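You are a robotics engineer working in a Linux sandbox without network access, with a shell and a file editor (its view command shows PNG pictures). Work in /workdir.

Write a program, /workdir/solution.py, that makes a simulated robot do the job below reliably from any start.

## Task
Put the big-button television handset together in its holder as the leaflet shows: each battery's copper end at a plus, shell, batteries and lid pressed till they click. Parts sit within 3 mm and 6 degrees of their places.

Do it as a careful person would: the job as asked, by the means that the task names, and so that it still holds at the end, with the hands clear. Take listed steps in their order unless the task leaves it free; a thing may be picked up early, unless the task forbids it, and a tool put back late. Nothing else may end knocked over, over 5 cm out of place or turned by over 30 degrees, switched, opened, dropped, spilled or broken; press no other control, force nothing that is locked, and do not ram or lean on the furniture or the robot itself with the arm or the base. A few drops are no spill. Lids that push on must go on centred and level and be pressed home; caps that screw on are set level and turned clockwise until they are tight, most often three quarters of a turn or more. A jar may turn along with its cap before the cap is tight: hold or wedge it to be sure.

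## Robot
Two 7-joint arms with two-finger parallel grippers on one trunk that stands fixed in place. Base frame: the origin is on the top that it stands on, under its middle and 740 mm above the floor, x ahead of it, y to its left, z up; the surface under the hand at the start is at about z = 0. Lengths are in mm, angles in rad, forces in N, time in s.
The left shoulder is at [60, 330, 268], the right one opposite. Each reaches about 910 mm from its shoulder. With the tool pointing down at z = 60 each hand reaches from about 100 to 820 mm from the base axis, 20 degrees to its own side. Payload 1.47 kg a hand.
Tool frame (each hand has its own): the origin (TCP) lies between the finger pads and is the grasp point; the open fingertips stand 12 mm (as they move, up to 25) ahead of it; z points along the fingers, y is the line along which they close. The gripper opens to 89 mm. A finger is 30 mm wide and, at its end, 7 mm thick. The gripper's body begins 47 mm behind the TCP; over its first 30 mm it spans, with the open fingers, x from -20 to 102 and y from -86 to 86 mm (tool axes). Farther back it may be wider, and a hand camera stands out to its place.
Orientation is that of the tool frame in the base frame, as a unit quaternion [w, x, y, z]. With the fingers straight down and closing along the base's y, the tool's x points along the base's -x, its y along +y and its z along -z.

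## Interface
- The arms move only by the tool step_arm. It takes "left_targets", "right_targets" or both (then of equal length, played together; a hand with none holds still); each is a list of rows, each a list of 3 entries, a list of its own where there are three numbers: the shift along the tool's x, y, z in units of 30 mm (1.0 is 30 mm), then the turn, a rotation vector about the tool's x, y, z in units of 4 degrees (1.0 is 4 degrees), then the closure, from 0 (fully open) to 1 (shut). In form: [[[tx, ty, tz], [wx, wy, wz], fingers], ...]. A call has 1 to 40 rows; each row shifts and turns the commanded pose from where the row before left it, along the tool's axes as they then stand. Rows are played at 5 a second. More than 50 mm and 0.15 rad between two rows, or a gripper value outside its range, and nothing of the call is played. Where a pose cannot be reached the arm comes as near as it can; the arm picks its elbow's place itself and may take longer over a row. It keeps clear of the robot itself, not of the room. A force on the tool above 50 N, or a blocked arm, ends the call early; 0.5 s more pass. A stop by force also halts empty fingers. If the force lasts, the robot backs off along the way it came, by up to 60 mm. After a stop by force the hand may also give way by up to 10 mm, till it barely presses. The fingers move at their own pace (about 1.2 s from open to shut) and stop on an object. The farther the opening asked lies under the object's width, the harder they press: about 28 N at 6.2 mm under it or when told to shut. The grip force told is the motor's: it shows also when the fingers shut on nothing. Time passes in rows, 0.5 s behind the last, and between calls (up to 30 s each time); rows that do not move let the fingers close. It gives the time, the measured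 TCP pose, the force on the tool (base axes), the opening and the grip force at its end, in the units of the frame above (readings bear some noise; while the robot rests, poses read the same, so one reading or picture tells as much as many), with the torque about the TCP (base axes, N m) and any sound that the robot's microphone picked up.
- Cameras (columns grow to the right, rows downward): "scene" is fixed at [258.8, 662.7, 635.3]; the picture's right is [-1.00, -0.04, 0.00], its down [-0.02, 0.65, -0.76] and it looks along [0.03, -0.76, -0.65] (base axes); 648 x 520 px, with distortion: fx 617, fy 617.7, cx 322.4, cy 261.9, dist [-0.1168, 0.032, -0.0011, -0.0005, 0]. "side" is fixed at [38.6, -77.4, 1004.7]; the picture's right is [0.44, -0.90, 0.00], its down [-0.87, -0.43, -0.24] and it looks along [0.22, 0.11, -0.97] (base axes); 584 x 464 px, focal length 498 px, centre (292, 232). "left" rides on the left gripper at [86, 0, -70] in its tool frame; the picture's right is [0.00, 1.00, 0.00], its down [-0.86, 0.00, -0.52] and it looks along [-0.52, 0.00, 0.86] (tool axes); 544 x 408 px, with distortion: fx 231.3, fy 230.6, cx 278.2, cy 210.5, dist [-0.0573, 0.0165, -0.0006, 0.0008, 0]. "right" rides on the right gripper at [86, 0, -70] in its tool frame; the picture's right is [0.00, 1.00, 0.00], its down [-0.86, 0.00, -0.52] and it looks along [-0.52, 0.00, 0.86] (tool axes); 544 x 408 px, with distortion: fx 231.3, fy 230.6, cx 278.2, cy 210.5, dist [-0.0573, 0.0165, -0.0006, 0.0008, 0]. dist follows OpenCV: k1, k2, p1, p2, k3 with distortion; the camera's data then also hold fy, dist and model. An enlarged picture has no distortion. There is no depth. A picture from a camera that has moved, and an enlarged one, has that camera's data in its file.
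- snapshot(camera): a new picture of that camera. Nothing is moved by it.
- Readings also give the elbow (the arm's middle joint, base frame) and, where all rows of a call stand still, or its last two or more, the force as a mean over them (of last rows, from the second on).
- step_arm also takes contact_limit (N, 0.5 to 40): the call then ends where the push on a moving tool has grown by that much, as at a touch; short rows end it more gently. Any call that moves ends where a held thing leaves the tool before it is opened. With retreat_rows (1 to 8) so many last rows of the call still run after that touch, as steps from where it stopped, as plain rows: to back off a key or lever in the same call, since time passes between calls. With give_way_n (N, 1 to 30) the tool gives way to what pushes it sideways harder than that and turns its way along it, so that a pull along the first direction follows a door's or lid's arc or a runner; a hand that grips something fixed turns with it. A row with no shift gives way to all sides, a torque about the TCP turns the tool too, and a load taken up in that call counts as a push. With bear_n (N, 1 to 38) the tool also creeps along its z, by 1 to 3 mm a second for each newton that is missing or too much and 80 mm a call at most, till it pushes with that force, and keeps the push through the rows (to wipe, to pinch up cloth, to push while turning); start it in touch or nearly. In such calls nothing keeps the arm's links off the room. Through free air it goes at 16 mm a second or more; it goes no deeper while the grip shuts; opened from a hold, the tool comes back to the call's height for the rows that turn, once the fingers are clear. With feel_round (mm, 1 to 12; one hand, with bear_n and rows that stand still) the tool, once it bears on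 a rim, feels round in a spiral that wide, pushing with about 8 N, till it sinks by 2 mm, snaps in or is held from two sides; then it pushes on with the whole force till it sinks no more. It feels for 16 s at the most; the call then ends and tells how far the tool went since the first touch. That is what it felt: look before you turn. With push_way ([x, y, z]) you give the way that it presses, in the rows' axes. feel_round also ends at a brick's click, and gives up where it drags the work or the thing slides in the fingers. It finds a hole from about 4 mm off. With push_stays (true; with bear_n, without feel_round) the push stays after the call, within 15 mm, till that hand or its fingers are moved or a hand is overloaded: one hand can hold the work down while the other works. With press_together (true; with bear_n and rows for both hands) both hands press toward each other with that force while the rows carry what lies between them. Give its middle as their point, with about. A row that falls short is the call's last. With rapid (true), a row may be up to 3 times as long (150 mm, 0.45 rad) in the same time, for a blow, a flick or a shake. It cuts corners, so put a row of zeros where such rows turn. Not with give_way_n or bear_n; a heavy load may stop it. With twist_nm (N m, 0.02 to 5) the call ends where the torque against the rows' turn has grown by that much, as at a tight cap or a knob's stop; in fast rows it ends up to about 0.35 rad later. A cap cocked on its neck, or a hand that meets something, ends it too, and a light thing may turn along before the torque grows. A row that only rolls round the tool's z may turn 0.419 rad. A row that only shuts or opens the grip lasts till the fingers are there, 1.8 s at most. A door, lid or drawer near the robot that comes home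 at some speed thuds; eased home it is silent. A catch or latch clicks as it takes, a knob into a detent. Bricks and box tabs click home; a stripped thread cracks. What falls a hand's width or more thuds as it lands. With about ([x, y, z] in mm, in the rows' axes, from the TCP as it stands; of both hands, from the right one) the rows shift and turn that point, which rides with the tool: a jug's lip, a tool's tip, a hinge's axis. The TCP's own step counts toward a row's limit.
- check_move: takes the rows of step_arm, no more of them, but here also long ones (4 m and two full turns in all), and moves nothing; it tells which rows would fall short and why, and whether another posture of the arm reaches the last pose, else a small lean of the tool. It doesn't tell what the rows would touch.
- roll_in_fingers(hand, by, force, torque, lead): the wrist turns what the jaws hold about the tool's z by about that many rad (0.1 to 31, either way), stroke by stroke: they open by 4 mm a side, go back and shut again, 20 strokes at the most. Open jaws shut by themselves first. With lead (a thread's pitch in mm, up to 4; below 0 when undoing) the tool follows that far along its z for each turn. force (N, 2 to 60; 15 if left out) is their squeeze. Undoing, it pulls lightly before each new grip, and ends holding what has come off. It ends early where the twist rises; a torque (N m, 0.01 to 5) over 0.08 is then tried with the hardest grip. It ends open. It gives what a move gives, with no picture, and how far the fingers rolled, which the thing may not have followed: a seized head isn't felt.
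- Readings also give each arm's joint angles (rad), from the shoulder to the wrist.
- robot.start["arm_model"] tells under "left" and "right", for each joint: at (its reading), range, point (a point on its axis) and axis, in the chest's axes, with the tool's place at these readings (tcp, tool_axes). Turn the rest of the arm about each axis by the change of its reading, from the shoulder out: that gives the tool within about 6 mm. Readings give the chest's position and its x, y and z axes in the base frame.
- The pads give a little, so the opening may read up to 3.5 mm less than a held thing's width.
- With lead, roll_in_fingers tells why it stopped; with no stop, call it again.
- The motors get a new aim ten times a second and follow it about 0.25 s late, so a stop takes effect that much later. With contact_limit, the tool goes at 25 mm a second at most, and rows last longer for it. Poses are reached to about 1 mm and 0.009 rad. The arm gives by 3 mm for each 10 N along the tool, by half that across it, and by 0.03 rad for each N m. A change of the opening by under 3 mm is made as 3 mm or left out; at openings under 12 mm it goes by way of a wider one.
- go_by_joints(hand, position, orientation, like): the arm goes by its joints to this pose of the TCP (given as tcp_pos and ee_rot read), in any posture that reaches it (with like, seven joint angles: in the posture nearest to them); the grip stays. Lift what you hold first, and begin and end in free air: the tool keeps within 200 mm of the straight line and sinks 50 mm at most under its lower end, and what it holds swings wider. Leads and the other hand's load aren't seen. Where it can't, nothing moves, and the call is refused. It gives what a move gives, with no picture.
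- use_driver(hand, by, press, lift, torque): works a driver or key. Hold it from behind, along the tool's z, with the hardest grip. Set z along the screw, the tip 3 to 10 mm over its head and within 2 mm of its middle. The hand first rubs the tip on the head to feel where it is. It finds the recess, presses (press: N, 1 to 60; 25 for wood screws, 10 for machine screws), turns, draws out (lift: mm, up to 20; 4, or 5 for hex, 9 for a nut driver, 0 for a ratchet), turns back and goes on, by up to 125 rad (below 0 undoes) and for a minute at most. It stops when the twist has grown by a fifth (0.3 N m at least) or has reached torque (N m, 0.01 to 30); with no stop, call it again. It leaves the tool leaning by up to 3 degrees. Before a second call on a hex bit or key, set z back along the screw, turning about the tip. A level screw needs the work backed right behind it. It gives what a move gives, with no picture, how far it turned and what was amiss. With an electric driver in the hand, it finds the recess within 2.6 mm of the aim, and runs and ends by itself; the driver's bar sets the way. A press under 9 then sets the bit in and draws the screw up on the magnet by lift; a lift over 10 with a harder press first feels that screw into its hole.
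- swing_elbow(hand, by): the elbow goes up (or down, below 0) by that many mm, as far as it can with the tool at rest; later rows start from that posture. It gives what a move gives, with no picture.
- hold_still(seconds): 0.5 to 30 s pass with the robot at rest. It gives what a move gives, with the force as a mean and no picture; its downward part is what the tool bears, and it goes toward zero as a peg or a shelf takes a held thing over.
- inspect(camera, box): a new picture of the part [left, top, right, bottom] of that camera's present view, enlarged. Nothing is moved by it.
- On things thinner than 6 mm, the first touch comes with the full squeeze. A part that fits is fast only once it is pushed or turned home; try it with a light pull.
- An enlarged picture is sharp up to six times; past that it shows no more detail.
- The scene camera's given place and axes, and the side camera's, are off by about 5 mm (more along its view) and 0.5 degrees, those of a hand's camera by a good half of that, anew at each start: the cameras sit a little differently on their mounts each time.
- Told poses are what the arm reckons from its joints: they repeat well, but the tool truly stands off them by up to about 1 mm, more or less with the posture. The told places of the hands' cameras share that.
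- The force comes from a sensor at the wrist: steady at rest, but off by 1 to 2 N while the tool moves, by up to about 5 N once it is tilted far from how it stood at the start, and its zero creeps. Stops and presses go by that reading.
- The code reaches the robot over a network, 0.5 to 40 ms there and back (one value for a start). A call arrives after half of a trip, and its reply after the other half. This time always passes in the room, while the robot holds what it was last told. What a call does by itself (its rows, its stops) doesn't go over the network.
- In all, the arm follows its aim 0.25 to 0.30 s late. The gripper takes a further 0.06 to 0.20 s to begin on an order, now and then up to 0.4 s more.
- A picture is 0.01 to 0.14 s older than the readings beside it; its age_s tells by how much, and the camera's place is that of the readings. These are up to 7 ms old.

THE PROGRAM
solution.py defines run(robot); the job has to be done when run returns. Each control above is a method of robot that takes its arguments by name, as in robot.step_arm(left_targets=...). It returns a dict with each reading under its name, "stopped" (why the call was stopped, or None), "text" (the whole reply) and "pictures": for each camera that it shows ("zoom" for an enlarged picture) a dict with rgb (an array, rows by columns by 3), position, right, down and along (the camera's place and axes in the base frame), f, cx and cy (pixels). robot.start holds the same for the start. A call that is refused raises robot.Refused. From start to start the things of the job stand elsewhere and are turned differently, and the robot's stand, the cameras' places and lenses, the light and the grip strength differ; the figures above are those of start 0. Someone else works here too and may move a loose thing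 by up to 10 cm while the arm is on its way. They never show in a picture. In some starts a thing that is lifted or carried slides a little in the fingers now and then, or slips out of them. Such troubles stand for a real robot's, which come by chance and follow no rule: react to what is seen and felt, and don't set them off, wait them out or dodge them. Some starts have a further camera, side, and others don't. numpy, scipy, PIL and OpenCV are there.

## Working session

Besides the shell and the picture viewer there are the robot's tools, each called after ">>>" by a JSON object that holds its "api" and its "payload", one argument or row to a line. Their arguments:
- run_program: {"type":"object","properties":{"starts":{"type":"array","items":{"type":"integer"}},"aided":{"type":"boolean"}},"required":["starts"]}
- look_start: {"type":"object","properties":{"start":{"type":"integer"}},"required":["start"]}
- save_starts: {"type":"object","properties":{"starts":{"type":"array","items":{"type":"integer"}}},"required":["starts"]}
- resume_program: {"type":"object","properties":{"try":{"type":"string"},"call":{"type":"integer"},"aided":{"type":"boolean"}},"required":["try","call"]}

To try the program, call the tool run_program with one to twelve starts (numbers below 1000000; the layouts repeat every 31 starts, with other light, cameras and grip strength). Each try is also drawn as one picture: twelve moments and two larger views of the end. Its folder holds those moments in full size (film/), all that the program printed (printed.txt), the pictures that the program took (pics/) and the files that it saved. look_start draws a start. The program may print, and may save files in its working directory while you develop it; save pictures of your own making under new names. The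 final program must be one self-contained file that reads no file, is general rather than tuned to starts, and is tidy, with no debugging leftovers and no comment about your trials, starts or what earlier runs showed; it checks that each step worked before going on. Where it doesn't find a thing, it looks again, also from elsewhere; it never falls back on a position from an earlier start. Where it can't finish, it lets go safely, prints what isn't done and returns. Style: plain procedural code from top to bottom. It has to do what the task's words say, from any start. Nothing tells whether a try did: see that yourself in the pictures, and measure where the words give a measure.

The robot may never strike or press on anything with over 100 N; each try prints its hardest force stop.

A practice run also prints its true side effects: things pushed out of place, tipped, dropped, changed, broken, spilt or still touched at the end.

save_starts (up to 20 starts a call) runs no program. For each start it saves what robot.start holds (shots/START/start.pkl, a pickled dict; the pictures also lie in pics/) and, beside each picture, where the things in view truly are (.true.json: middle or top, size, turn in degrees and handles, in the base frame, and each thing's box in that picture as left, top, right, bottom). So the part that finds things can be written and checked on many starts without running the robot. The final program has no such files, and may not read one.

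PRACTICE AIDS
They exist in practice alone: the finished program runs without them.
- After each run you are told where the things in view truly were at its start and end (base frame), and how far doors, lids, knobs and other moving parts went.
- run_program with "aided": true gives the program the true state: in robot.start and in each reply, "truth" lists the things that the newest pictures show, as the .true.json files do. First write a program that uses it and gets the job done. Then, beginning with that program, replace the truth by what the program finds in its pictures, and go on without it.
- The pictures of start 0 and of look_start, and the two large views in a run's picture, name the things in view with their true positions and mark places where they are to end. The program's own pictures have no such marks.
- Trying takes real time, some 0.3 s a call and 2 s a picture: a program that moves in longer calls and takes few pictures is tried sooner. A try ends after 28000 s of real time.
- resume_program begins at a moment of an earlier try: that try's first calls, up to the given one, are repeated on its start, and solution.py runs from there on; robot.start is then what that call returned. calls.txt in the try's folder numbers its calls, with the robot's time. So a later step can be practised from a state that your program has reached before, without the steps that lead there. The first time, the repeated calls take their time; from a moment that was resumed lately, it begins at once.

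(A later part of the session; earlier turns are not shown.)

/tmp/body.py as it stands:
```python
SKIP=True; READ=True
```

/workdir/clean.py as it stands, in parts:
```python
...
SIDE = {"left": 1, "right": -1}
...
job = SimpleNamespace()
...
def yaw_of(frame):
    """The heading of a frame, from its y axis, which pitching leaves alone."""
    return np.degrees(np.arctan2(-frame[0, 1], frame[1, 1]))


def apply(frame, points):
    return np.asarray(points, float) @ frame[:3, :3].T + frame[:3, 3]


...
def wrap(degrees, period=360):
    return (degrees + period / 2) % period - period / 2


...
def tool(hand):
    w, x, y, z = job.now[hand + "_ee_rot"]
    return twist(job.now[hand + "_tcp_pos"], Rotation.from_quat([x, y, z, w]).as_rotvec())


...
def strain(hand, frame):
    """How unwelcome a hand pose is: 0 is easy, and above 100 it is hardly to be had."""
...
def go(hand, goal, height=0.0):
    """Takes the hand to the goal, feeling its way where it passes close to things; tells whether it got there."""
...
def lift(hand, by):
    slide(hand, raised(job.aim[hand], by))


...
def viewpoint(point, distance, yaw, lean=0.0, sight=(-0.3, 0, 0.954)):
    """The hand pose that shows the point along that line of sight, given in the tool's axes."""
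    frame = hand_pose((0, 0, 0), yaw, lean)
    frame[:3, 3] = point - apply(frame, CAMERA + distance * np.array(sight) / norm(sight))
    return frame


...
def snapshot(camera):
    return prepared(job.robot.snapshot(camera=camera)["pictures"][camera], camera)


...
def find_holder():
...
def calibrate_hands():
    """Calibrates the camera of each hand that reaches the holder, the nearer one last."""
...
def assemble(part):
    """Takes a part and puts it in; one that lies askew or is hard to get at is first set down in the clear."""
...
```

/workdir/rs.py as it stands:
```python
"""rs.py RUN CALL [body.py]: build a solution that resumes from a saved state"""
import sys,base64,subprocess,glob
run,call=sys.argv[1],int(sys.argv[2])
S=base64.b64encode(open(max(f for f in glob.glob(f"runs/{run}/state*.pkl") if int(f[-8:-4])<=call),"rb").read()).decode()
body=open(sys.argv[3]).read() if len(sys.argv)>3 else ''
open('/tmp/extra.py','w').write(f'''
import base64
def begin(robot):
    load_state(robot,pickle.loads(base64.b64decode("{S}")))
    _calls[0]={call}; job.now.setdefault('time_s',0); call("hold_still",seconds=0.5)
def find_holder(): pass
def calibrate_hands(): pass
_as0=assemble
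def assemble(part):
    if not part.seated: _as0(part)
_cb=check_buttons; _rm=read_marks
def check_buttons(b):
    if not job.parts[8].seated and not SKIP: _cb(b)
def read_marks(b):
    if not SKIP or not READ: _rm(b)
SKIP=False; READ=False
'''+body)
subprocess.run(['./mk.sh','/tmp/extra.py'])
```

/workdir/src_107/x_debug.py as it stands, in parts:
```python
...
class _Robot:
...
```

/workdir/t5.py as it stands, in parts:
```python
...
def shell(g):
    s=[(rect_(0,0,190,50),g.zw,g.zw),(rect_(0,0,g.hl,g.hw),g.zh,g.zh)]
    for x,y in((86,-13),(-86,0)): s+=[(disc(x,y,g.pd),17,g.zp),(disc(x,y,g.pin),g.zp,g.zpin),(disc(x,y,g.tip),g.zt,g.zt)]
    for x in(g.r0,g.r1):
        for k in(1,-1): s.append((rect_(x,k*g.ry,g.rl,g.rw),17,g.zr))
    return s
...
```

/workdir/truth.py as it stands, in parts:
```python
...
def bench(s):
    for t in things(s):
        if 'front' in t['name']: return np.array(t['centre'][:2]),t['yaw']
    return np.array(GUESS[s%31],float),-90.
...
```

View /workdir/v/x.jpg

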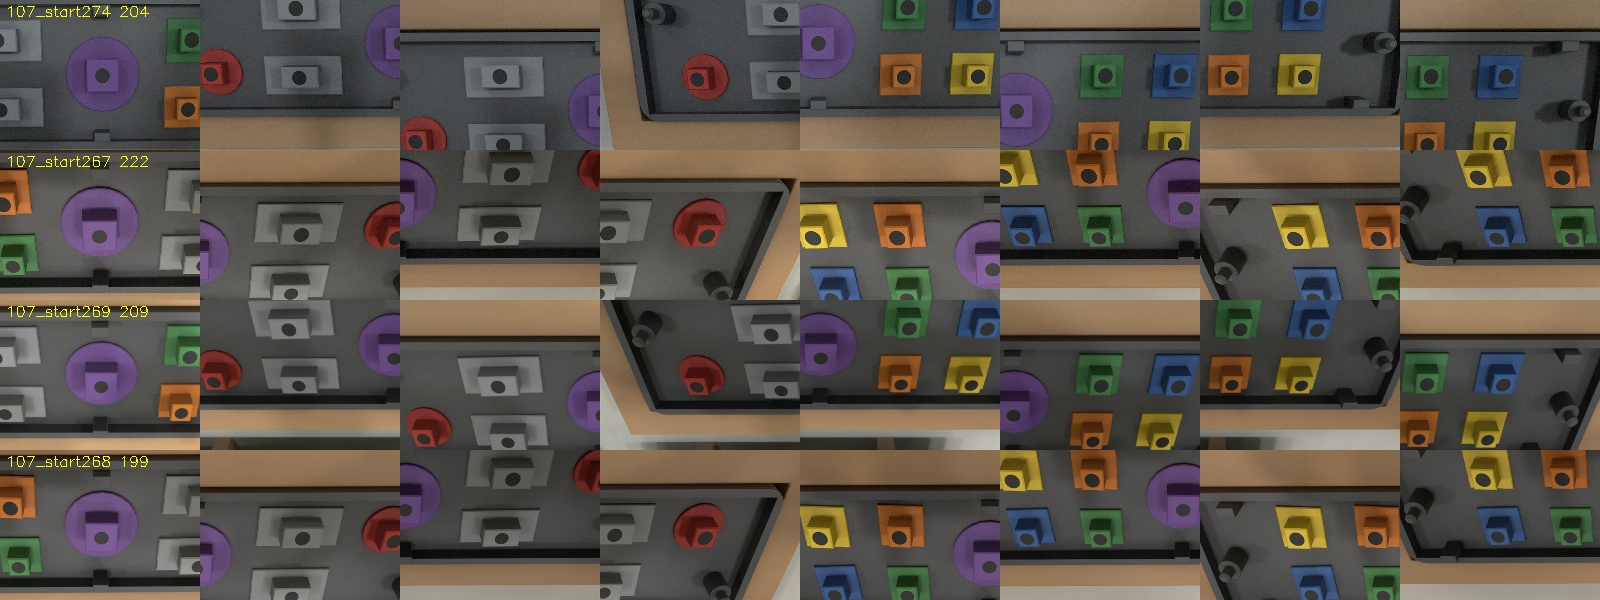

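```bash
cd /workdir && printf 'def run(robot):\n    robot.hold_still(seconds=0.5)\n' > solution.py; sed -n 212,317p runs/107_start274/calls.txt | awk '{printf "%s:%s(%s) ", $1,$4,$2}'
```

```text
212:check_move(230.7) 213:step_arm(231.8) 214:inspect(231.8) 215:inspect(231.8) 216:step_arm(233.6) 217:inspect(233.6) 218:inspect(233.7) 219:step_arm(237.0) 220:step_arm(238.3) 221:step_arm(240.7) 222:inspect(240.7) 223:inspect(240.7) 224:step_arm(242.9) 225:step_arm(244.1) 226:step_arm(245.4) 227:step_arm(246.4) 228:inspect(246.4) 229:inspect(246.4) 230:check_move(246.7) 231:step_arm(249.8) 232:inspect(249.8) 233:inspect(249.9) 234:step_arm(252.1) 235:inspect(252.1) 236:inspect(252.1) 237:step_arm(255.3) 238:step_arm(257.3) 239:step_arm(260.6) 240:inspect(260.6) 241:inspect(260.7) 242:step_arm(263.1) 243:step_arm(264.7) 244:step_arm(266.1) 245:step_arm(267.4) 246:step_arm(268.4) 247:inspect(268.4) 248:inspect(268.4) 249:step_arm(270.2) 250:step_arm(271.4) 251:step_arm(274.8) 252:step_arm(277.0) 253:step_arm(279.1) 254:step_arm(280.5) 255:check_move(280.5) 256:step_arm(284.3) 257:inspect(284.3) 258:inspect(284.3) 259:check_move(284.6) 260:step_arm(288.2) 261:inspect(288.2) 262:step_arm(292.8) 263:inspect(292.8) 264:step_arm(296.3) 265:step_arm(297.4) 266:step_arm(302.6) 267:inspect(302.6) 268:step_arm(304.1) 269:step_arm(305.0) 270:step_arm(306.4) 271:step_arm(307.4) 272:inspect(307.4) 273:step_arm(308.8) 274:step_arm(309.7) 275:step_arm(313.4) 276:step_arm(315.6) 277:step_arm(317.0) 278:check_move(317.1) 279:step_arm(320.2) 280:inspect(320.2) 281:step_arm(325.7) 282:inspect(325.7) 283:step_arm(329.2) 284:step_arm(330.9) 285:step_arm(336.7) 286:inspect(336.7) 287:step_arm(338.1) 288:step_arm(339.6) 289:step_arm(341.0) 290:step_arm(341.9) 291:inspect(341.9) 292:step_arm(343.8)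 293:step_arm(346.9) 294:step_arm(350.4) 295:step_arm(352.6) 296:step_arm(353.9) 297:check_move(354.0) 298:step_arm(354.9) 299:inspect(354.9) 300:step_arm(356.9) 301:inspect(356.9) 302:step_arm(360.2) 303:step_arm(362.2) 304:step_arm(365.5) 305:inspect(365.5) 306:step_arm(367.3) 307:step_arm(368.9) 308:step_arm(370.8) 309:step_arm(372.2) 310:step_arm(373.1) 311:inspect(373.1) 312:step_arm(374.9) 313:step_arm(375.9) 314:step_arm(379.2) 315:step_arm(381.4) 316:step_arm(382.7) 317:step_arm(389.9) 
```

>>> {"api": "resume_program", "payload": {
  "try": "107_start274",
  "call": 229
}}

```text
start 274: the program ran to its end; ended at 247 s after 1 calls; force stops 0; side effects: none; picture: runs/108_start274/film.png
truly, at the start (base frame, mm): round button middle [402.0, 153.0, 8.0], turned 38.0 degrees; rocker button middle [167.0, 239.0, 8.0], turned -95.0 degrees; rocker button middle [327.0, 254.0, 8.0], turned -82.0 degrees; big round button middle [204.0, 100.0, 8.0], turned -124.0 degrees; square button middle [448.0, 249.0, 8.0], turned -33.0 degrees; square button middle [108.0, 128.0, 8.0], turned -53.0 degrees; square button middle [250.0, 203.0, 8.0], turned -8.0 degrees; square button middle [326.0, 198.0, 8.0], turned -122.0 degrees; circuit board middle [409.0, 6.0, 17.0], turned -89.0 degrees; handset back shell middle [125.0, -56.0, 10.0], turned -98.0 degrees; copper-ended battery middle [211.0, -236.0, 5.0], turned 133.0 degrees; copper-ended battery middle [340.0, -163.0, 13.0], turned -80.0 degrees; battery lid middle [389.0, -162.0, 18.0], turned -82.0 degrees; battery rest middle [340.0, -168.0, 9.0], turned -82.0 degrees; router middle [524.0, -288.0, 80.0], turned -90.0 degrees; handset leaflet middle [569.0, 6.0, 133.0], turned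 -88.0 degrees
truly, at the end (base frame, mm): round button middle [316.0, -62.0, 19.0], turned 0.0 degrees; rocker button middle [293.0, -29.0, 19.0], turned -90.0 degrees; rocker button middle [318.0, -29.0, 19.0], turned -90.0 degrees; big round button middle [305.0, 9.0, 19.0], turned -89.0 degrees; square button middle [318.0, 41.0, 19.0], turned 0.0 degrees; square button middle [293.0, 41.0, 19.0], turned 0.0 degrees; square button middle [318.0, 68.0, 19.0], turned 0.0 degrees; square button middle [293.0, 69.0, 19.0], turned 179.0 degrees; circuit board middle [305.0, 11.0, 32.0], turned -90.0 degrees; handset back shell middle [125.0, -56.0, 10.0], turned -98.0 degrees; copper-ended battery middle [211.0, -236.0, 5.0], turned 133.0 degrees; copper-ended battery middle [340.0, -163.0, 13.0], turned -80.0 degrees; battery lid middle [389.0, -162.0, 18.0], turned -82.0 degrees; handset front shell middle [305.0, 11.0, 24.0], turned -90.0 degrees; ribbed rest middle [409.0, 6.0, 6.0], turned -89.0 degrees; battery rest middle [340.0, -168.0, 9.0], turned -82.0 degrees
```

>>> {"api": "resume_program", "payload": {
  "try": "107_start274",
  "call": 254
}}

```text
start 274: the program ran to its end; ended at 281 s after 1 calls; force stops 0; side effects: none; picture: runs/109_start274/film.png
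truly, at the start (base frame, mm): round button middle [402.0, 153.0, 8.0], turned 38.0 degrees; rocker button middle [167.0, 239.0, 8.0], turned -95.0 degrees; rocker button middle [327.0, 254.0, 8.0], turned -82.0 degrees; big round button middle [204.0, 100.0, 8.0], turned -124.0 degrees; square button middle [448.0, 249.0, 8.0], turned -33.0 degrees; square button middle [108.0, 128.0, 8.0], turned -53.0 degrees; square button middle [250.0, 203.0, 8.0], turned -8.0 degrees; square button middle [326.0, 198.0, 8.0], turned -122.0 degrees; circuit board middle [409.0, 6.0, 17.0], turned -89.0 degrees; handset back shell middle [125.0, -56.0, 10.0], turned -98.0 degrees; copper-ended battery middle [211.0, -236.0, 5.0], turned 133.0 degrees; copper-ended battery middle [340.0, -163.0, 13.0], turned -80.0 degrees; battery lid middle [389.0, -162.0, 18.0], turned -82.0 degrees; battery rest middle [340.0, -168.0, 9.0], turned -82.0 degrees; router middle [524.0, -288.0, 80.0], turned -90.0 degrees; handset leaflet middle [569.0, 6.0, 133.0], turned -88.0 degrees
truly, at the end (base frame, mm): rocker button middle [293.0, -29.0, 19.0], turned -90.0 degrees; square button middle [293.0, 41.0, 19.0], turned 0.0 degrees; square button middle [293.0, 69.0, 19.0], turned -180.0 degrees; circuit board middle [306.0, 11.0, 32.0], turned -90.0 degrees; handset back shell middle [306.0, 10.0, 33.0], turned -90.0 degrees; copper-ended battery middle [211.0, -236.0, 5.0], turned 133.0 degrees; copper-ended battery middle [340.0, -163.0, 13.0], turned -80.0 degrees; battery lid middle [389.0, -162.0, 18.0], turned -82.0 degrees; handset front shell middle [306.0, 10.0, 24.0], turned -90.0 degrees; ribbed rest middle [409.0, 6.0, 6.0], turned -89.0 degrees; battery rest middle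 [340.0, -168.0, 9.0], turned -82.0 degrees; handset leaflet middle [569.0, 6.0, 133.0], turned -88.0 degrees; video plug middle [358.0, -303.0, 6.0], turned -90.0 degrees; router middle [524.0, -288.0, 80.0], turned -90.0 degrees; video lead middle [244.0, -355.0, 3.0]; network plug middle [360.0, -473.0, 7.0], turned -90.0 degrees
```

>>> {"api": "resume_program", "payload": {
  "try": "107_start274",
  "call": 296
}}

```text
start 274: the program ran to its end; ended at 355 s after 1 calls; force stops 0; side effects: none; picture: runs/110_start274/film.png
truly, at the start (base frame, mm): round button middle [402.0, 153.0, 8.0], turned 38.0 degrees; rocker button middle [167.0, 239.0, 8.0], turned -95.0 degrees; rocker button middle [327.0, 254.0, 8.0], turned -82.0 degrees; big round button middle [204.0, 100.0, 8.0], turned -124.0 degrees; square button middle [448.0, 249.0, 8.0], turned -33.0 degrees; square button middle [108.0, 128.0, 8.0], turned -53.0 degrees; square button middle [250.0, 203.0, 8.0], turned -8.0 degrees; square button middle [326.0, 198.0, 8.0], turned -122.0 degrees; circuit board middle [409.0, 6.0, 17.0], turned -89.0 degrees; handset back shell middle [125.0, -56.0, 10.0], turned -98.0 degrees; copper-ended battery middle [211.0, -236.0, 5.0], turned 133.0 degrees; copper-ended battery middle [340.0, -163.0, 13.0], turned -80.0 degrees; battery lid middle [389.0, -162.0, 18.0], turned -82.0 degrees; battery rest middle [340.0, -168.0, 9.0], turned -82.0 degrees; router middle [524.0, -288.0, 80.0], turned -90.0 degrees; handset leaflet middle [569.0, 6.0, 133.0], turned -88.0 degrees
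truly, at the end (base frame, mm): handset back shell middle [305.0, 10.0, 33.0], turned -90.0 degrees; copper-ended battery middle [297.0, 58.0, 37.0], turned -90.0 degrees; copper-ended battery middle [311.0, 59.0, 37.0], turned 90.0 degrees; battery lid middle [389.0, -159.0, 18.0], turned -83.0 degrees; handset front shell middle [305.0, 10.0, 24.0], turned -90.0 degrees; ribbed rest middle [409.0, 6.0, 6.0], turned -89.0 degrees; battery rest middle [339.0, -165.0, 9.0], turned -83.0 degrees; handset leaflet middle [569.0, 6.0, 133.0], turned -88.0 degrees; video plug middle [358.0, -303.0, 6.0], turned -90.0 degrees; router middle [524.0, -288.0, 80.0], turned -90.0 degrees; network plug middle [360.0, -473.0, 7.0], turned -90.0 degrees; video lead middle [244.0, -355.0, 3.0]
```

```bash
cd /workdir && cat mk.sh q.py && cat src/x_debug.py | head -90 && ls runs/107_start274 && ./mk.sh q.py
```

```text
#!/bin/bash
cd /workdir; cat $(ls src/[a-w]*_*.py | LC_ALL=C sort) > clean.py
python - <<'PY'
import re
s = open('clean.py').read()
s = re.sub(r'\n+(# -{20,})', r'\n\n\n\1', s)
open('clean.py', 'w').write(s)
PY
if [ "$1" = clean ]; then cp clean.py solution.py; else cat clean.py src/x_debug.py $1 > solution.py; fi
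python -c "import ast;ast.parse(open('solution.py').read())" && wc -l clean.py
QUIET=True

# ======== development only
import pickle,time,sys
np.set_printoptions(precision=2,suppress=True,linewidth=170)
_log=open('log.txt','w'); _n=[0]; _calls=[0]
def log(*a): print(f"[{_calls[0]} {job.now['time_s']:.0f}s]",*a,file=_log,flush=True)
def fs(f):
    return f"({f[0,3]:.2f},{f[1,3]:.2f},{f[2,3]:.2f} y{yaw_of(f):.2f} t{np.degrees(np.arcsin(f[2,0])):.1f},{np.degrees(np.arcsin(f[2,1])):.1f})"
def fb(f): return fs(f if job.bench is None else inv(job.bench)@f)
_fit=fit; _quiet=[False]; _slid=[]
def _show(who,pictures,model,frame,f,sh,extra=None):
    _n[0]+=1
    name=next((k for k,v in globals().items() if v is model),'shell')
    log(f'fit#{_n[0]}',who,name,f'{sh:.2f}',fb(f),'d',fs(inv(frame)@f))
    ims=[]
    for p in pictures:
        im=(np.clip(p.rgb[:,:,::-1]/255*1.3,0,1)**0.7*255).astype(np.uint8).copy()
        pts=visible_edges(p,model,f)[0]
        for u in project(p,apply(f,pts)): cv2.circle(im,tuple(np.round(u*4).astype(int).tolist()),3,(0,255,255),-1,cv2.LINE_AA,2)
        ims.append(im)
    if extra is not None: pickle.dump(([{**{k:v for k,v in vars(p).items() if k not in('smooth','rgb')},'png':cv2.imencode('.png',p.rgb)[1]} for p in pictures],name,model,frame,extra,f,job.bench,tool(job.hand or 'left')),open(f'fit{_n[0]:03d}.pkl','wb'))
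    cv2.imwrite(f'fit{_n[0]:03d}.jpg',np.hstack(ims))
def fit(pictures,model,frame,freedom,reach=1.5):
    f,sh=_fit(pictures,model,frame,freedom,reach)
    if sys._getframe(1).f_code.co_name=='<genexpr>' and sys._getframe(2).f_code.co_name=='sits_well': _slid.append(round(sh,2)); len(_slid)==4 and (log('slid',_slid),_slid.clear())
    elif not _quiet[0]: _show(sys._getframe(1).f_code.co_name,pictures,model,frame,f,sh,(freedom,reach) if SAVE else None)
    return f,sh
_match=match
def match(pictures,part,frame,turns,span):
    _quiet[0]=True; f,sh=_match(pictures,part,frame,turns,span); _quiet[0]=False
    _show(sys._getframe(1).f_code.co_name.replace('<genexpr>','identify')+'*'*bool(part.trail),pictures,part.model,frame,f,sh,(part.name,list(turns),span,job.back.seated) if part.trail or SAVE else None)
    return f,sh
class _Robot:
    def __init__(s,r): s.r=r; s.start=r.start; s.Refused=r.Refused
    def __getattr__(s,k):
        def f(**a):
            r=getattr(s.r,k)(**a); _calls[0]+=1
            if k not in('inspect','snapshot','check_move'):
                h=a.get('hand') or ('left' if 'left_targets' in a else 'right' if 'right_targets' in a else job.hand); job.now.update(r)
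                o={x:y for x,y in a.items() if 'targets' not in x}
                ex={x:y for x,y in r.items() if not x.startswith(('left','right','chest','head','stop')) and x not in('text','pictures','time_s','stopped','truth')}
                fr=sys._getframe(1); names=[]
                while fr and len(names)<5: names.append(fr.f_code.co_name); fr=fr.f_back
                log(k[:4],h[0],'/'.join(n for n in names if n not in('call','play','w'))[:24],len(a.get(h+'_targets',[])),fb(tool(h)),'F',np.round(r[h+'_force'],1),'o',r[h+'_opening'],"J%.1f,%.1f,%.1f"%tuple(r[h+'_joint angles'][:3]),o or '',(r['stopped'] or '').split('; the comm')[0],str(ex or '').replace('\n',' '))
            return r
        return f
def _wrap(name):
    g=globals()[name]
    def w(*a,**k):
        if name=='pick_up' and not a[0].tipping: save_state()
        r=g(*a,**k)
        if name=='go' and not r: log('GO FAILED',a[0],fb(a[1]),'at',fb(tool(a[0])),np.round(job.now[a[0]+'_joint angles'],2))
        if name=='calibrate' and a[0] in job.mount: m=job.mount[a[0]]; log('mount',m[0][:3,3],np.degrees(turn_of(m[0])),round(m[1],4),'bench',fs(job.bench))
        if name=='plan': log('==== plan',a[0].name,job.hand,a[0].turn,a[0].slant,'TIP' if a[0].tipping else 'TRAIL' if a[0].trail else '',fb(a[0].place))
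        if name in('locate','grasp','sits_well','lower_in','shows_seated') and not r:
            log('!!!! FAILED',name,a[0].name); say(name[:4],a[0])
        if name=='go' and not r and not QUIET: print(_calls[0],'go',str(job.now['stopped']).split('): ')[-1][4:16],end='; ')
        if name=='drag': say('drag',a[0])
        if name=='set_down': say('tip' if a[0].tipping else 'down',a[0])
        return r
    globals()[name]=w
def save_state():
    fv={k:{a:(b if a not in('rgb','smooth') else getattr(b,'shape',b)) for a,b in vars(v).items()} for k,v in job.first_views.items()}
    pickle.dump(dict(mount=job.mount,closure=job.closure,aim=job.aim,bench=job.bench,hand=job.hand,le=job.leaflet_end,fv=fv,parts=[{k:getattr(p,k) for k in('place','seated','seat','trail','failed','way','barred')} for p in [job.shell]+job.parts]),open(f'state{_calls[0]:04d}.pkl','wb'))
def load_state(robot,S):
    job.robot,job.now=robot,dict(robot.start)
    job.shell=thing("front shell", HOLES, None, (196, 56), spots=[(-45, 0), (45, 0)]); job.parts=handset_parts(job.shell)
    job.back=job.parts[9]; job.clicks=0; job.load=None; job.leaflet_end=S.get('le',-300)
    for k in('mount','closure','aim','bench','hand'): setattr(job,k,S[k])
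    job.first_views={k:SimpleNamespace(**{**v,'rgb':np.zeros(v['rgb'],np.uint8)}) for k,v in S['fv'].items()}
    for p,d in zip([job.shell]+job.parts,S['parts']): vars(p).update(d); p.failed=list(p.failed); p.barred=list(p.barred)
SAVE=False; QUIET=False
def say(what,part): print(what,end=' ') if QUIET else print(_calls[0],what,part.name.replace(' button',''),end='; ')
for _k in('go','calibrate','plan','pick_up','locate','grasp','sits_well','lower_in','shows_seated','set_down','drag'): _wrap(_k)
_pa=plus_ahead
def plus_ahead(p,s):
    r=_pa(p,s); log('plus',r); cv2.imwrite('plus.jpg',p.rgb[:,:,::-1]); return r
_ir=in_reach
def in_reach(h,g,*a):
    r=_ir(h,g,*a)
    if not r: log('no reach',sys._getframe(1).f_code.co_name,h,fb(g))
    return r
_hc=has_colour
def has_colour(v,p,f):
    r=_hc(v,p,f)
    if not r: log('no colour',p.name,fb(f))
    return r
_run=run
def run(robot): _run(_Robot(robot))
calls.txt
film
film.png
pics
printed.txt
solution.py
1400 clean.py
```

>>> {"api": "run_program", "payload": {
  "starts": [274,267,269]
}}

```text
start 274: the program ran to its end; ended at 440 s after 340 calls; force stops 0; side effects: none; picture: runs/111_start274/film.png
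truly, at the start (base frame, mm): round button middle [402.0, 153.0, 8.0], turned 38.0 degrees; rocker button middle [167.0, 239.0, 8.0], turned -95.0 degrees; rocker button middle [327.0, 254.0, 8.0], turned -82.0 degrees; big round button middle [204.0, 100.0, 8.0], turned -124.0 degrees; square button middle [448.0, 249.0, 8.0], turned -33.0 degrees; square button middle [108.0, 128.0, 8.0], turned -53.0 degrees; square button middle [250.0, 203.0, 8.0], turned -8.0 degrees; square button middle [326.0, 198.0, 8.0], turned -122.0 degrees; circuit board middle [409.0, 6.0, 17.0], turned -89.0 degrees; handset back shell middle [125.0, -56.0, 10.0], turned -98.0 degrees; copper-ended battery middle [211.0, -236.0, 5.0], turned 133.0 degrees; copper-ended battery middle [340.0, -163.0, 13.0], turned -80.0 degrees; battery lid middle [389.0, -162.0, 18.0], turned -82.0 degrees; battery rest middle [340.0, -168.0, 9.0], turned -82.0 degrees; router middle [524.0, -288.0, 80.0], turned -90.0 degrees; handset leaflet middle [569.0, 6.0, 133.0], turned -88.0 degrees
truly, at the end (base frame, mm): round button middle [317.0, -63.0, 19.0], turned 2.0 degrees; rocker button middle [318.0, -30.0, 19.0], turned -89.0 degrees; rocker button middle [293.0, -30.0, 19.0], turned -90.0 degrees; big round button middle [306.0, 8.0, 19.0], turned -91.0 degrees; square button middle [318.0, 40.0, 19.0], turned 0.0 degrees; square button middle [293.0, 40.0, 19.0], turned 0.0 degrees; square button middle [317.0, 68.0, 19.0], turned 1.0 degrees; square button middle [292.0, 68.0, 19.0], turned -180.0 degrees; circuit board middle [306.0, 10.0, 32.0], turned -90.0 degrees; handset back shell middle [305.0, 10.0, 33.0], turned -90.0 degrees; copper-ended battery middle [298.0, 59.0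, 37.0], turned -90.0 degrees; copper-ended battery middle [312.0, 59.0, 37.0], turned 90.0 degrees; battery lid middle [305.0, 59.0, 43.0], turned -90.0 degrees; network plug middle [360.0, -473.0, 7.0], turned -90.0 degrees
down loca The handset is put together.

start 267: the program ran to its end; ended at 541 s after 397 calls; force stops 0; side effects: none; picture: runs/111_start267/film.png
truly, at the start (base frame, mm): round button middle [388.0, 195.0, 8.0], turned -53.0 degrees; rocker button middle [150.0, 103.0, 8.0], turned 3.0 degrees; rocker button middle [389.0, 262.0, 8.0], turned -43.0 degrees; big round button middle [247.0, 79.0, 8.0], turned 121.0 degrees; square button middle [483.0, 163.0, 8.0], turned -81.0 degrees; square button middle [270.0, 159.0, 8.0], turned -160.0 degrees; square button middle [430.0, 144.0, 8.0], turned 132.0 degrees; square button middle [358.0, 114.0, 8.0], turned -68.0 degrees; circuit board middle [463.0, 11.0, 17.0], turned -96.0 degrees; handset back shell middle [175.0, -55.0, 10.0], turned 29.0 degrees; copper-ended battery middle [397.0, -307.0, 5.0], turned -39.0 degrees; copper-ended battery middle [232.0, -218.0, 13.0], turned -87.0 degrees; battery lid middle [297.0, -215.0, 18.0], turned -87.0 degrees; handset front shell middle [355.0, -40.0, 24.0], turned -90.0 degrees; battery rest middle [247.0, -217.0, 9.0], turned -87.0 degrees; ribbed rest middle [463.0, 11.0, 6.0], turned -96.0 degrees
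truly, at the end (base frame, mm): round button middle [367.0, -112.0, 19.0], turned -93.0 degrees; rocker button middle [368.0, -79.0, 19.0], turned -90.0 degrees; rocker button middle [343.0, -79.0, 19.0], turned -90.0 degrees; big round button middle [356.0, -41.0, 19.0], turned 89.0 degrees; square button middle [368.0, -9.0, 19.0], turned -90.0 degrees; square button middle [343.0, -9.0, 19.0], turned -180.0 degrees; square button middle [368.0, 19.0, 19.0], turned 90.0 degrees; square button middle [343.0, 18.0, 19.0], turned -90.0 degrees; circuit board middle [356.0, -39.0, 32.0], turned -90.0 degrees; handset back shell middle [356.0, -39.0, 33.0], turned -90.0 degrees; copper-ended battery middle [362.0, 10.0, 37.0], turned 90.0 degrees; copper-ended battery middle [348.0, 10.0, 37.0], turned -90.0 degrees; battery lid middle [355.0, 10.0, 43.0], turned -90.0 degrees; network plug middle [410.0, -523.0, 7.0], turned -90.0 degrees; video lead middle [294.0, -405.0, 3.0]
down show down gras down gras down The handset is put together.

start 269: the program ran to its end; ended at 517 s after 364 calls; force stops 0; side effects: none; picture: runs/111_start269/film.png
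truly, at the start (base frame, mm): round button middle [454.0, -21.0, 8.0], turned -100.0 degrees; rocker button middle [266.0, 64.0, 8.0], turned 147.0 degrees; rocker button middle [404.0, 88.0, 8.0], turned -94.0 degrees; big round button middle [214.0, -81.0, 8.0], turned -115.0 degrees; square button middle [425.0, 140.0, 8.0], turned -21.0 degrees; square button middle [302.0, -19.0, 8.0], turned 80.0 degrees; square button middle [318.0, 127.0, 8.0], turned 105.0 degrees; square button middle [393.0, 44.0, 8.0], turned 27.0 degrees; circuit board middle [443.0, -169.0, 17.0], turned -90.0 degrees; handset back shell middle [135.0, -149.0, 10.0], turned -3.0 degrees; copper-ended battery middle [220.0, -331.0, 5.0], turned 61.0 degrees; copper-ended battery middle [334.0, -288.0, 13.0], turned 156.0 degrees; battery lid middle [405.0, -325.0, 18.0], turned -90.0 degrees; network plug middle [410.0, -623.0, 7.0], turned -90.0 degrees; handset leaflet middle [604.0, -52.0, 133.0], turned -90.0 degrees; video lead middle [293.0, -505.0, 3.0]
truly, at the end (base frame, mm): round button middle [366.0, -212.0, 19.0], turned 179.0 degrees; rocker button middle [343.0, -179.0, 19.0], turned 90.0 degrees; rocker button middle [368.0, -179.0, 19.0], turned -90.0 degrees; big round button middle [355.0, -141.0, 19.0], turned 180.0 degrees; square button middle [368.0, -109.0, 19.0], turned 0.0 degrees; square button middle [343.0, -109.0, 19.0], turned 90.0 degrees; square button middle [368.0, -81.0, 19.0], turned 90.0 degrees; square button middle [343.0, -81.0, 19.0], turned 0.0 degrees; circuit board middle [355.0, -139.0, 32.0], turned -90.0 degrees; handset back shell middle [355.0, -139.0, 33.0], turned -90.0 degrees; copper-ended battery middle [348.0, -90.0,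 37.0], turned -90.0 degrees; copper-ended battery middle [362.0, -90.0, 37.0], turned 90.0 degrees; battery lid middle [355.0, -90.0, 43.0], turned -90.0 degrees; video lead middle [293.0, -505.0, 3.0]; network plug middle [410.0, -623.0, 7.0], turned -90.0 degrees; video plug middle [407.0, -557.0, 6.0], turned -90.0 degrees
down gras gras down The handset is put together.
```

```bash
cd /workdir && ls runs/111_start274/state*.pkl | tail -3 && cat > peek.py <<'EOF'
def run(robot):
    robot=_Robot(robot); begin(robot)
    job.aim={h:tool(h) for h in SIDE}
    hand=min(SIDE,key=lambda h:norm(tool(h)[:2,3]-job.bench[:2,3])); job.hand=hand
    job.closure[hand]=1-job.now[hand+'_opening']/89
    lift(hand,30)
    def show(r):
        t=r.get('truth') or []
        items=t if isinstance(t,list) else t.get('things',t)
        got=[o for o in items if 'round button' in str(o.get('name')) or 'front' in str(o.get('name'))]
        for o in got: print(o['name'],o.get('centre'),o.get('yaw'),o.get('tilt'),end=' | ')
        return any(str(o['name']).startswith('round') for o in got)
    p=apply(job.bench,(73,11,25))
    for yaw in (180,90,135,225,270,0):
        v=viewpoint(p,150,yaw_of(job.bench)+yaw,0,(-0.55,0,0.83))
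        if strain(hand,v)<60 and go(hand,v,90):
            if show(robot.snapshot(camera=hand)): break
EOF
python rs.py 111_start274 330 peek.py
```

```text
runs/111_start274/state0282.pkl
runs/111_start274/state0301.pkl
runs/111_start274/state0320.pkl
1400 clean.py
```

>>> {"api": "resume_program", "payload": {
  "try": "107_start274",
  "call": 254,
  "aided": true
}}

```text
start 274: the program ran to its end; ended at 300 s after 14 calls; force stops 0; side effects: none; picture: runs/112_start274/film.png
truly, at the start (base frame, mm): round button middle [402.0, 153.0, 8.0], turned 38.0 degrees; rocker button middle [167.0, 239.0, 8.0], turned -95.0 degrees; rocker button middle [327.0, 254.0, 8.0], turned -82.0 degrees; big round button middle [204.0, 100.0, 8.0], turned -124.0 degrees; square button middle [448.0, 249.0, 8.0], turned -33.0 degrees; square button middle [108.0, 128.0, 8.0], turned -53.0 degrees; square button middle [250.0, 203.0, 8.0], turned -8.0 degrees; square button middle [326.0, 198.0, 8.0], turned -122.0 degrees; circuit board middle [409.0, 6.0, 17.0], turned -89.0 degrees; handset back shell middle [125.0, -56.0, 10.0], turned -98.0 degrees; copper-ended battery middle [211.0, -236.0, 5.0], turned 133.0 degrees; copper-ended battery middle [340.0, -163.0, 13.0], turned -80.0 degrees; battery lid middle [389.0, -162.0, 18.0], turned -82.0 degrees; battery rest middle [340.0, -168.0, 9.0], turned -82.0 degrees; router middle [524.0, -288.0, 80.0], turned -90.0 degrees; handset leaflet middle [569.0, 6.0, 133.0], turned -88.0 degrees
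truly, at the end (base frame, mm): handset back shell middle [306.0, 10.0, 33.0], turned -90.0 degrees; copper-ended battery middle [211.0, -236.0, 5.0], turned 133.0 degrees; copper-ended battery middle [340.0, -163.0, 13.0], turned -80.0 degrees; battery lid middle [389.0, -162.0, 18.0], turned -82.0 degrees; handset front shell middle [306.0, 10.0, 24.0], turned -90.0 degrees; battery rest middle [340.0, -168.0, 9.0], turned -82.0 degrees; ribbed rest middle [409.0, 6.0, 6.0], turned -89.0 degrees; video plug middle [358.0, -303.0, 6.0], turned -90.0 degrees; handset leaflet middle [569.0, 6.0, 133.0], turned -88.0 degrees; router middle [524.0, -288.0, 80.0], turned -90.0 degrees; video lead middle [244.0, -355.0, 3.0]; video plug middle [358.0, -407.0, 6.0], turned -90.0 degrees; disc player middle [524.0, -412.0, 43.0], turned -90.0 degrees; network plug middle [360.0, -473.0, 7.0], turned -90.0 degrees
handset front shell [306.0, 10.0, 24.0] -90.0 0 | handset front shell [306.0, 10.0, 24.0] -90.0 0 | handset front shell [306.0, 10.0, 24.0] -90.0 0 | handset front shell [306.0, 10.0, 24.0] -90.0 0 | handset front shell [306.0, 10.0, 24.0] -90.0 0 | handset front shell [306.0, 10.0, 24.0] -90.0 0 |
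```

```bash
cd /workdir && cat > stage.py <<'EOF'
QUIET=True
STAGE=2
def say(*a): pass
def _run(robot):
    begin(robot)
    *buttons, board, back, b1, b2, lid = job.parts
    find_holder(); calibrate_hands()
    r=buttons[3]
    assemble(r)
    y0=wrap(yaw_of(inv(job.shell.place)@r.place),90)
    assemble(board)
    c=job.clicks
    assemble(back)
    print(f'placed at {y0:.1f}')
EOF
./mk.sh stage.py
```

```text
1400 clean.py
```

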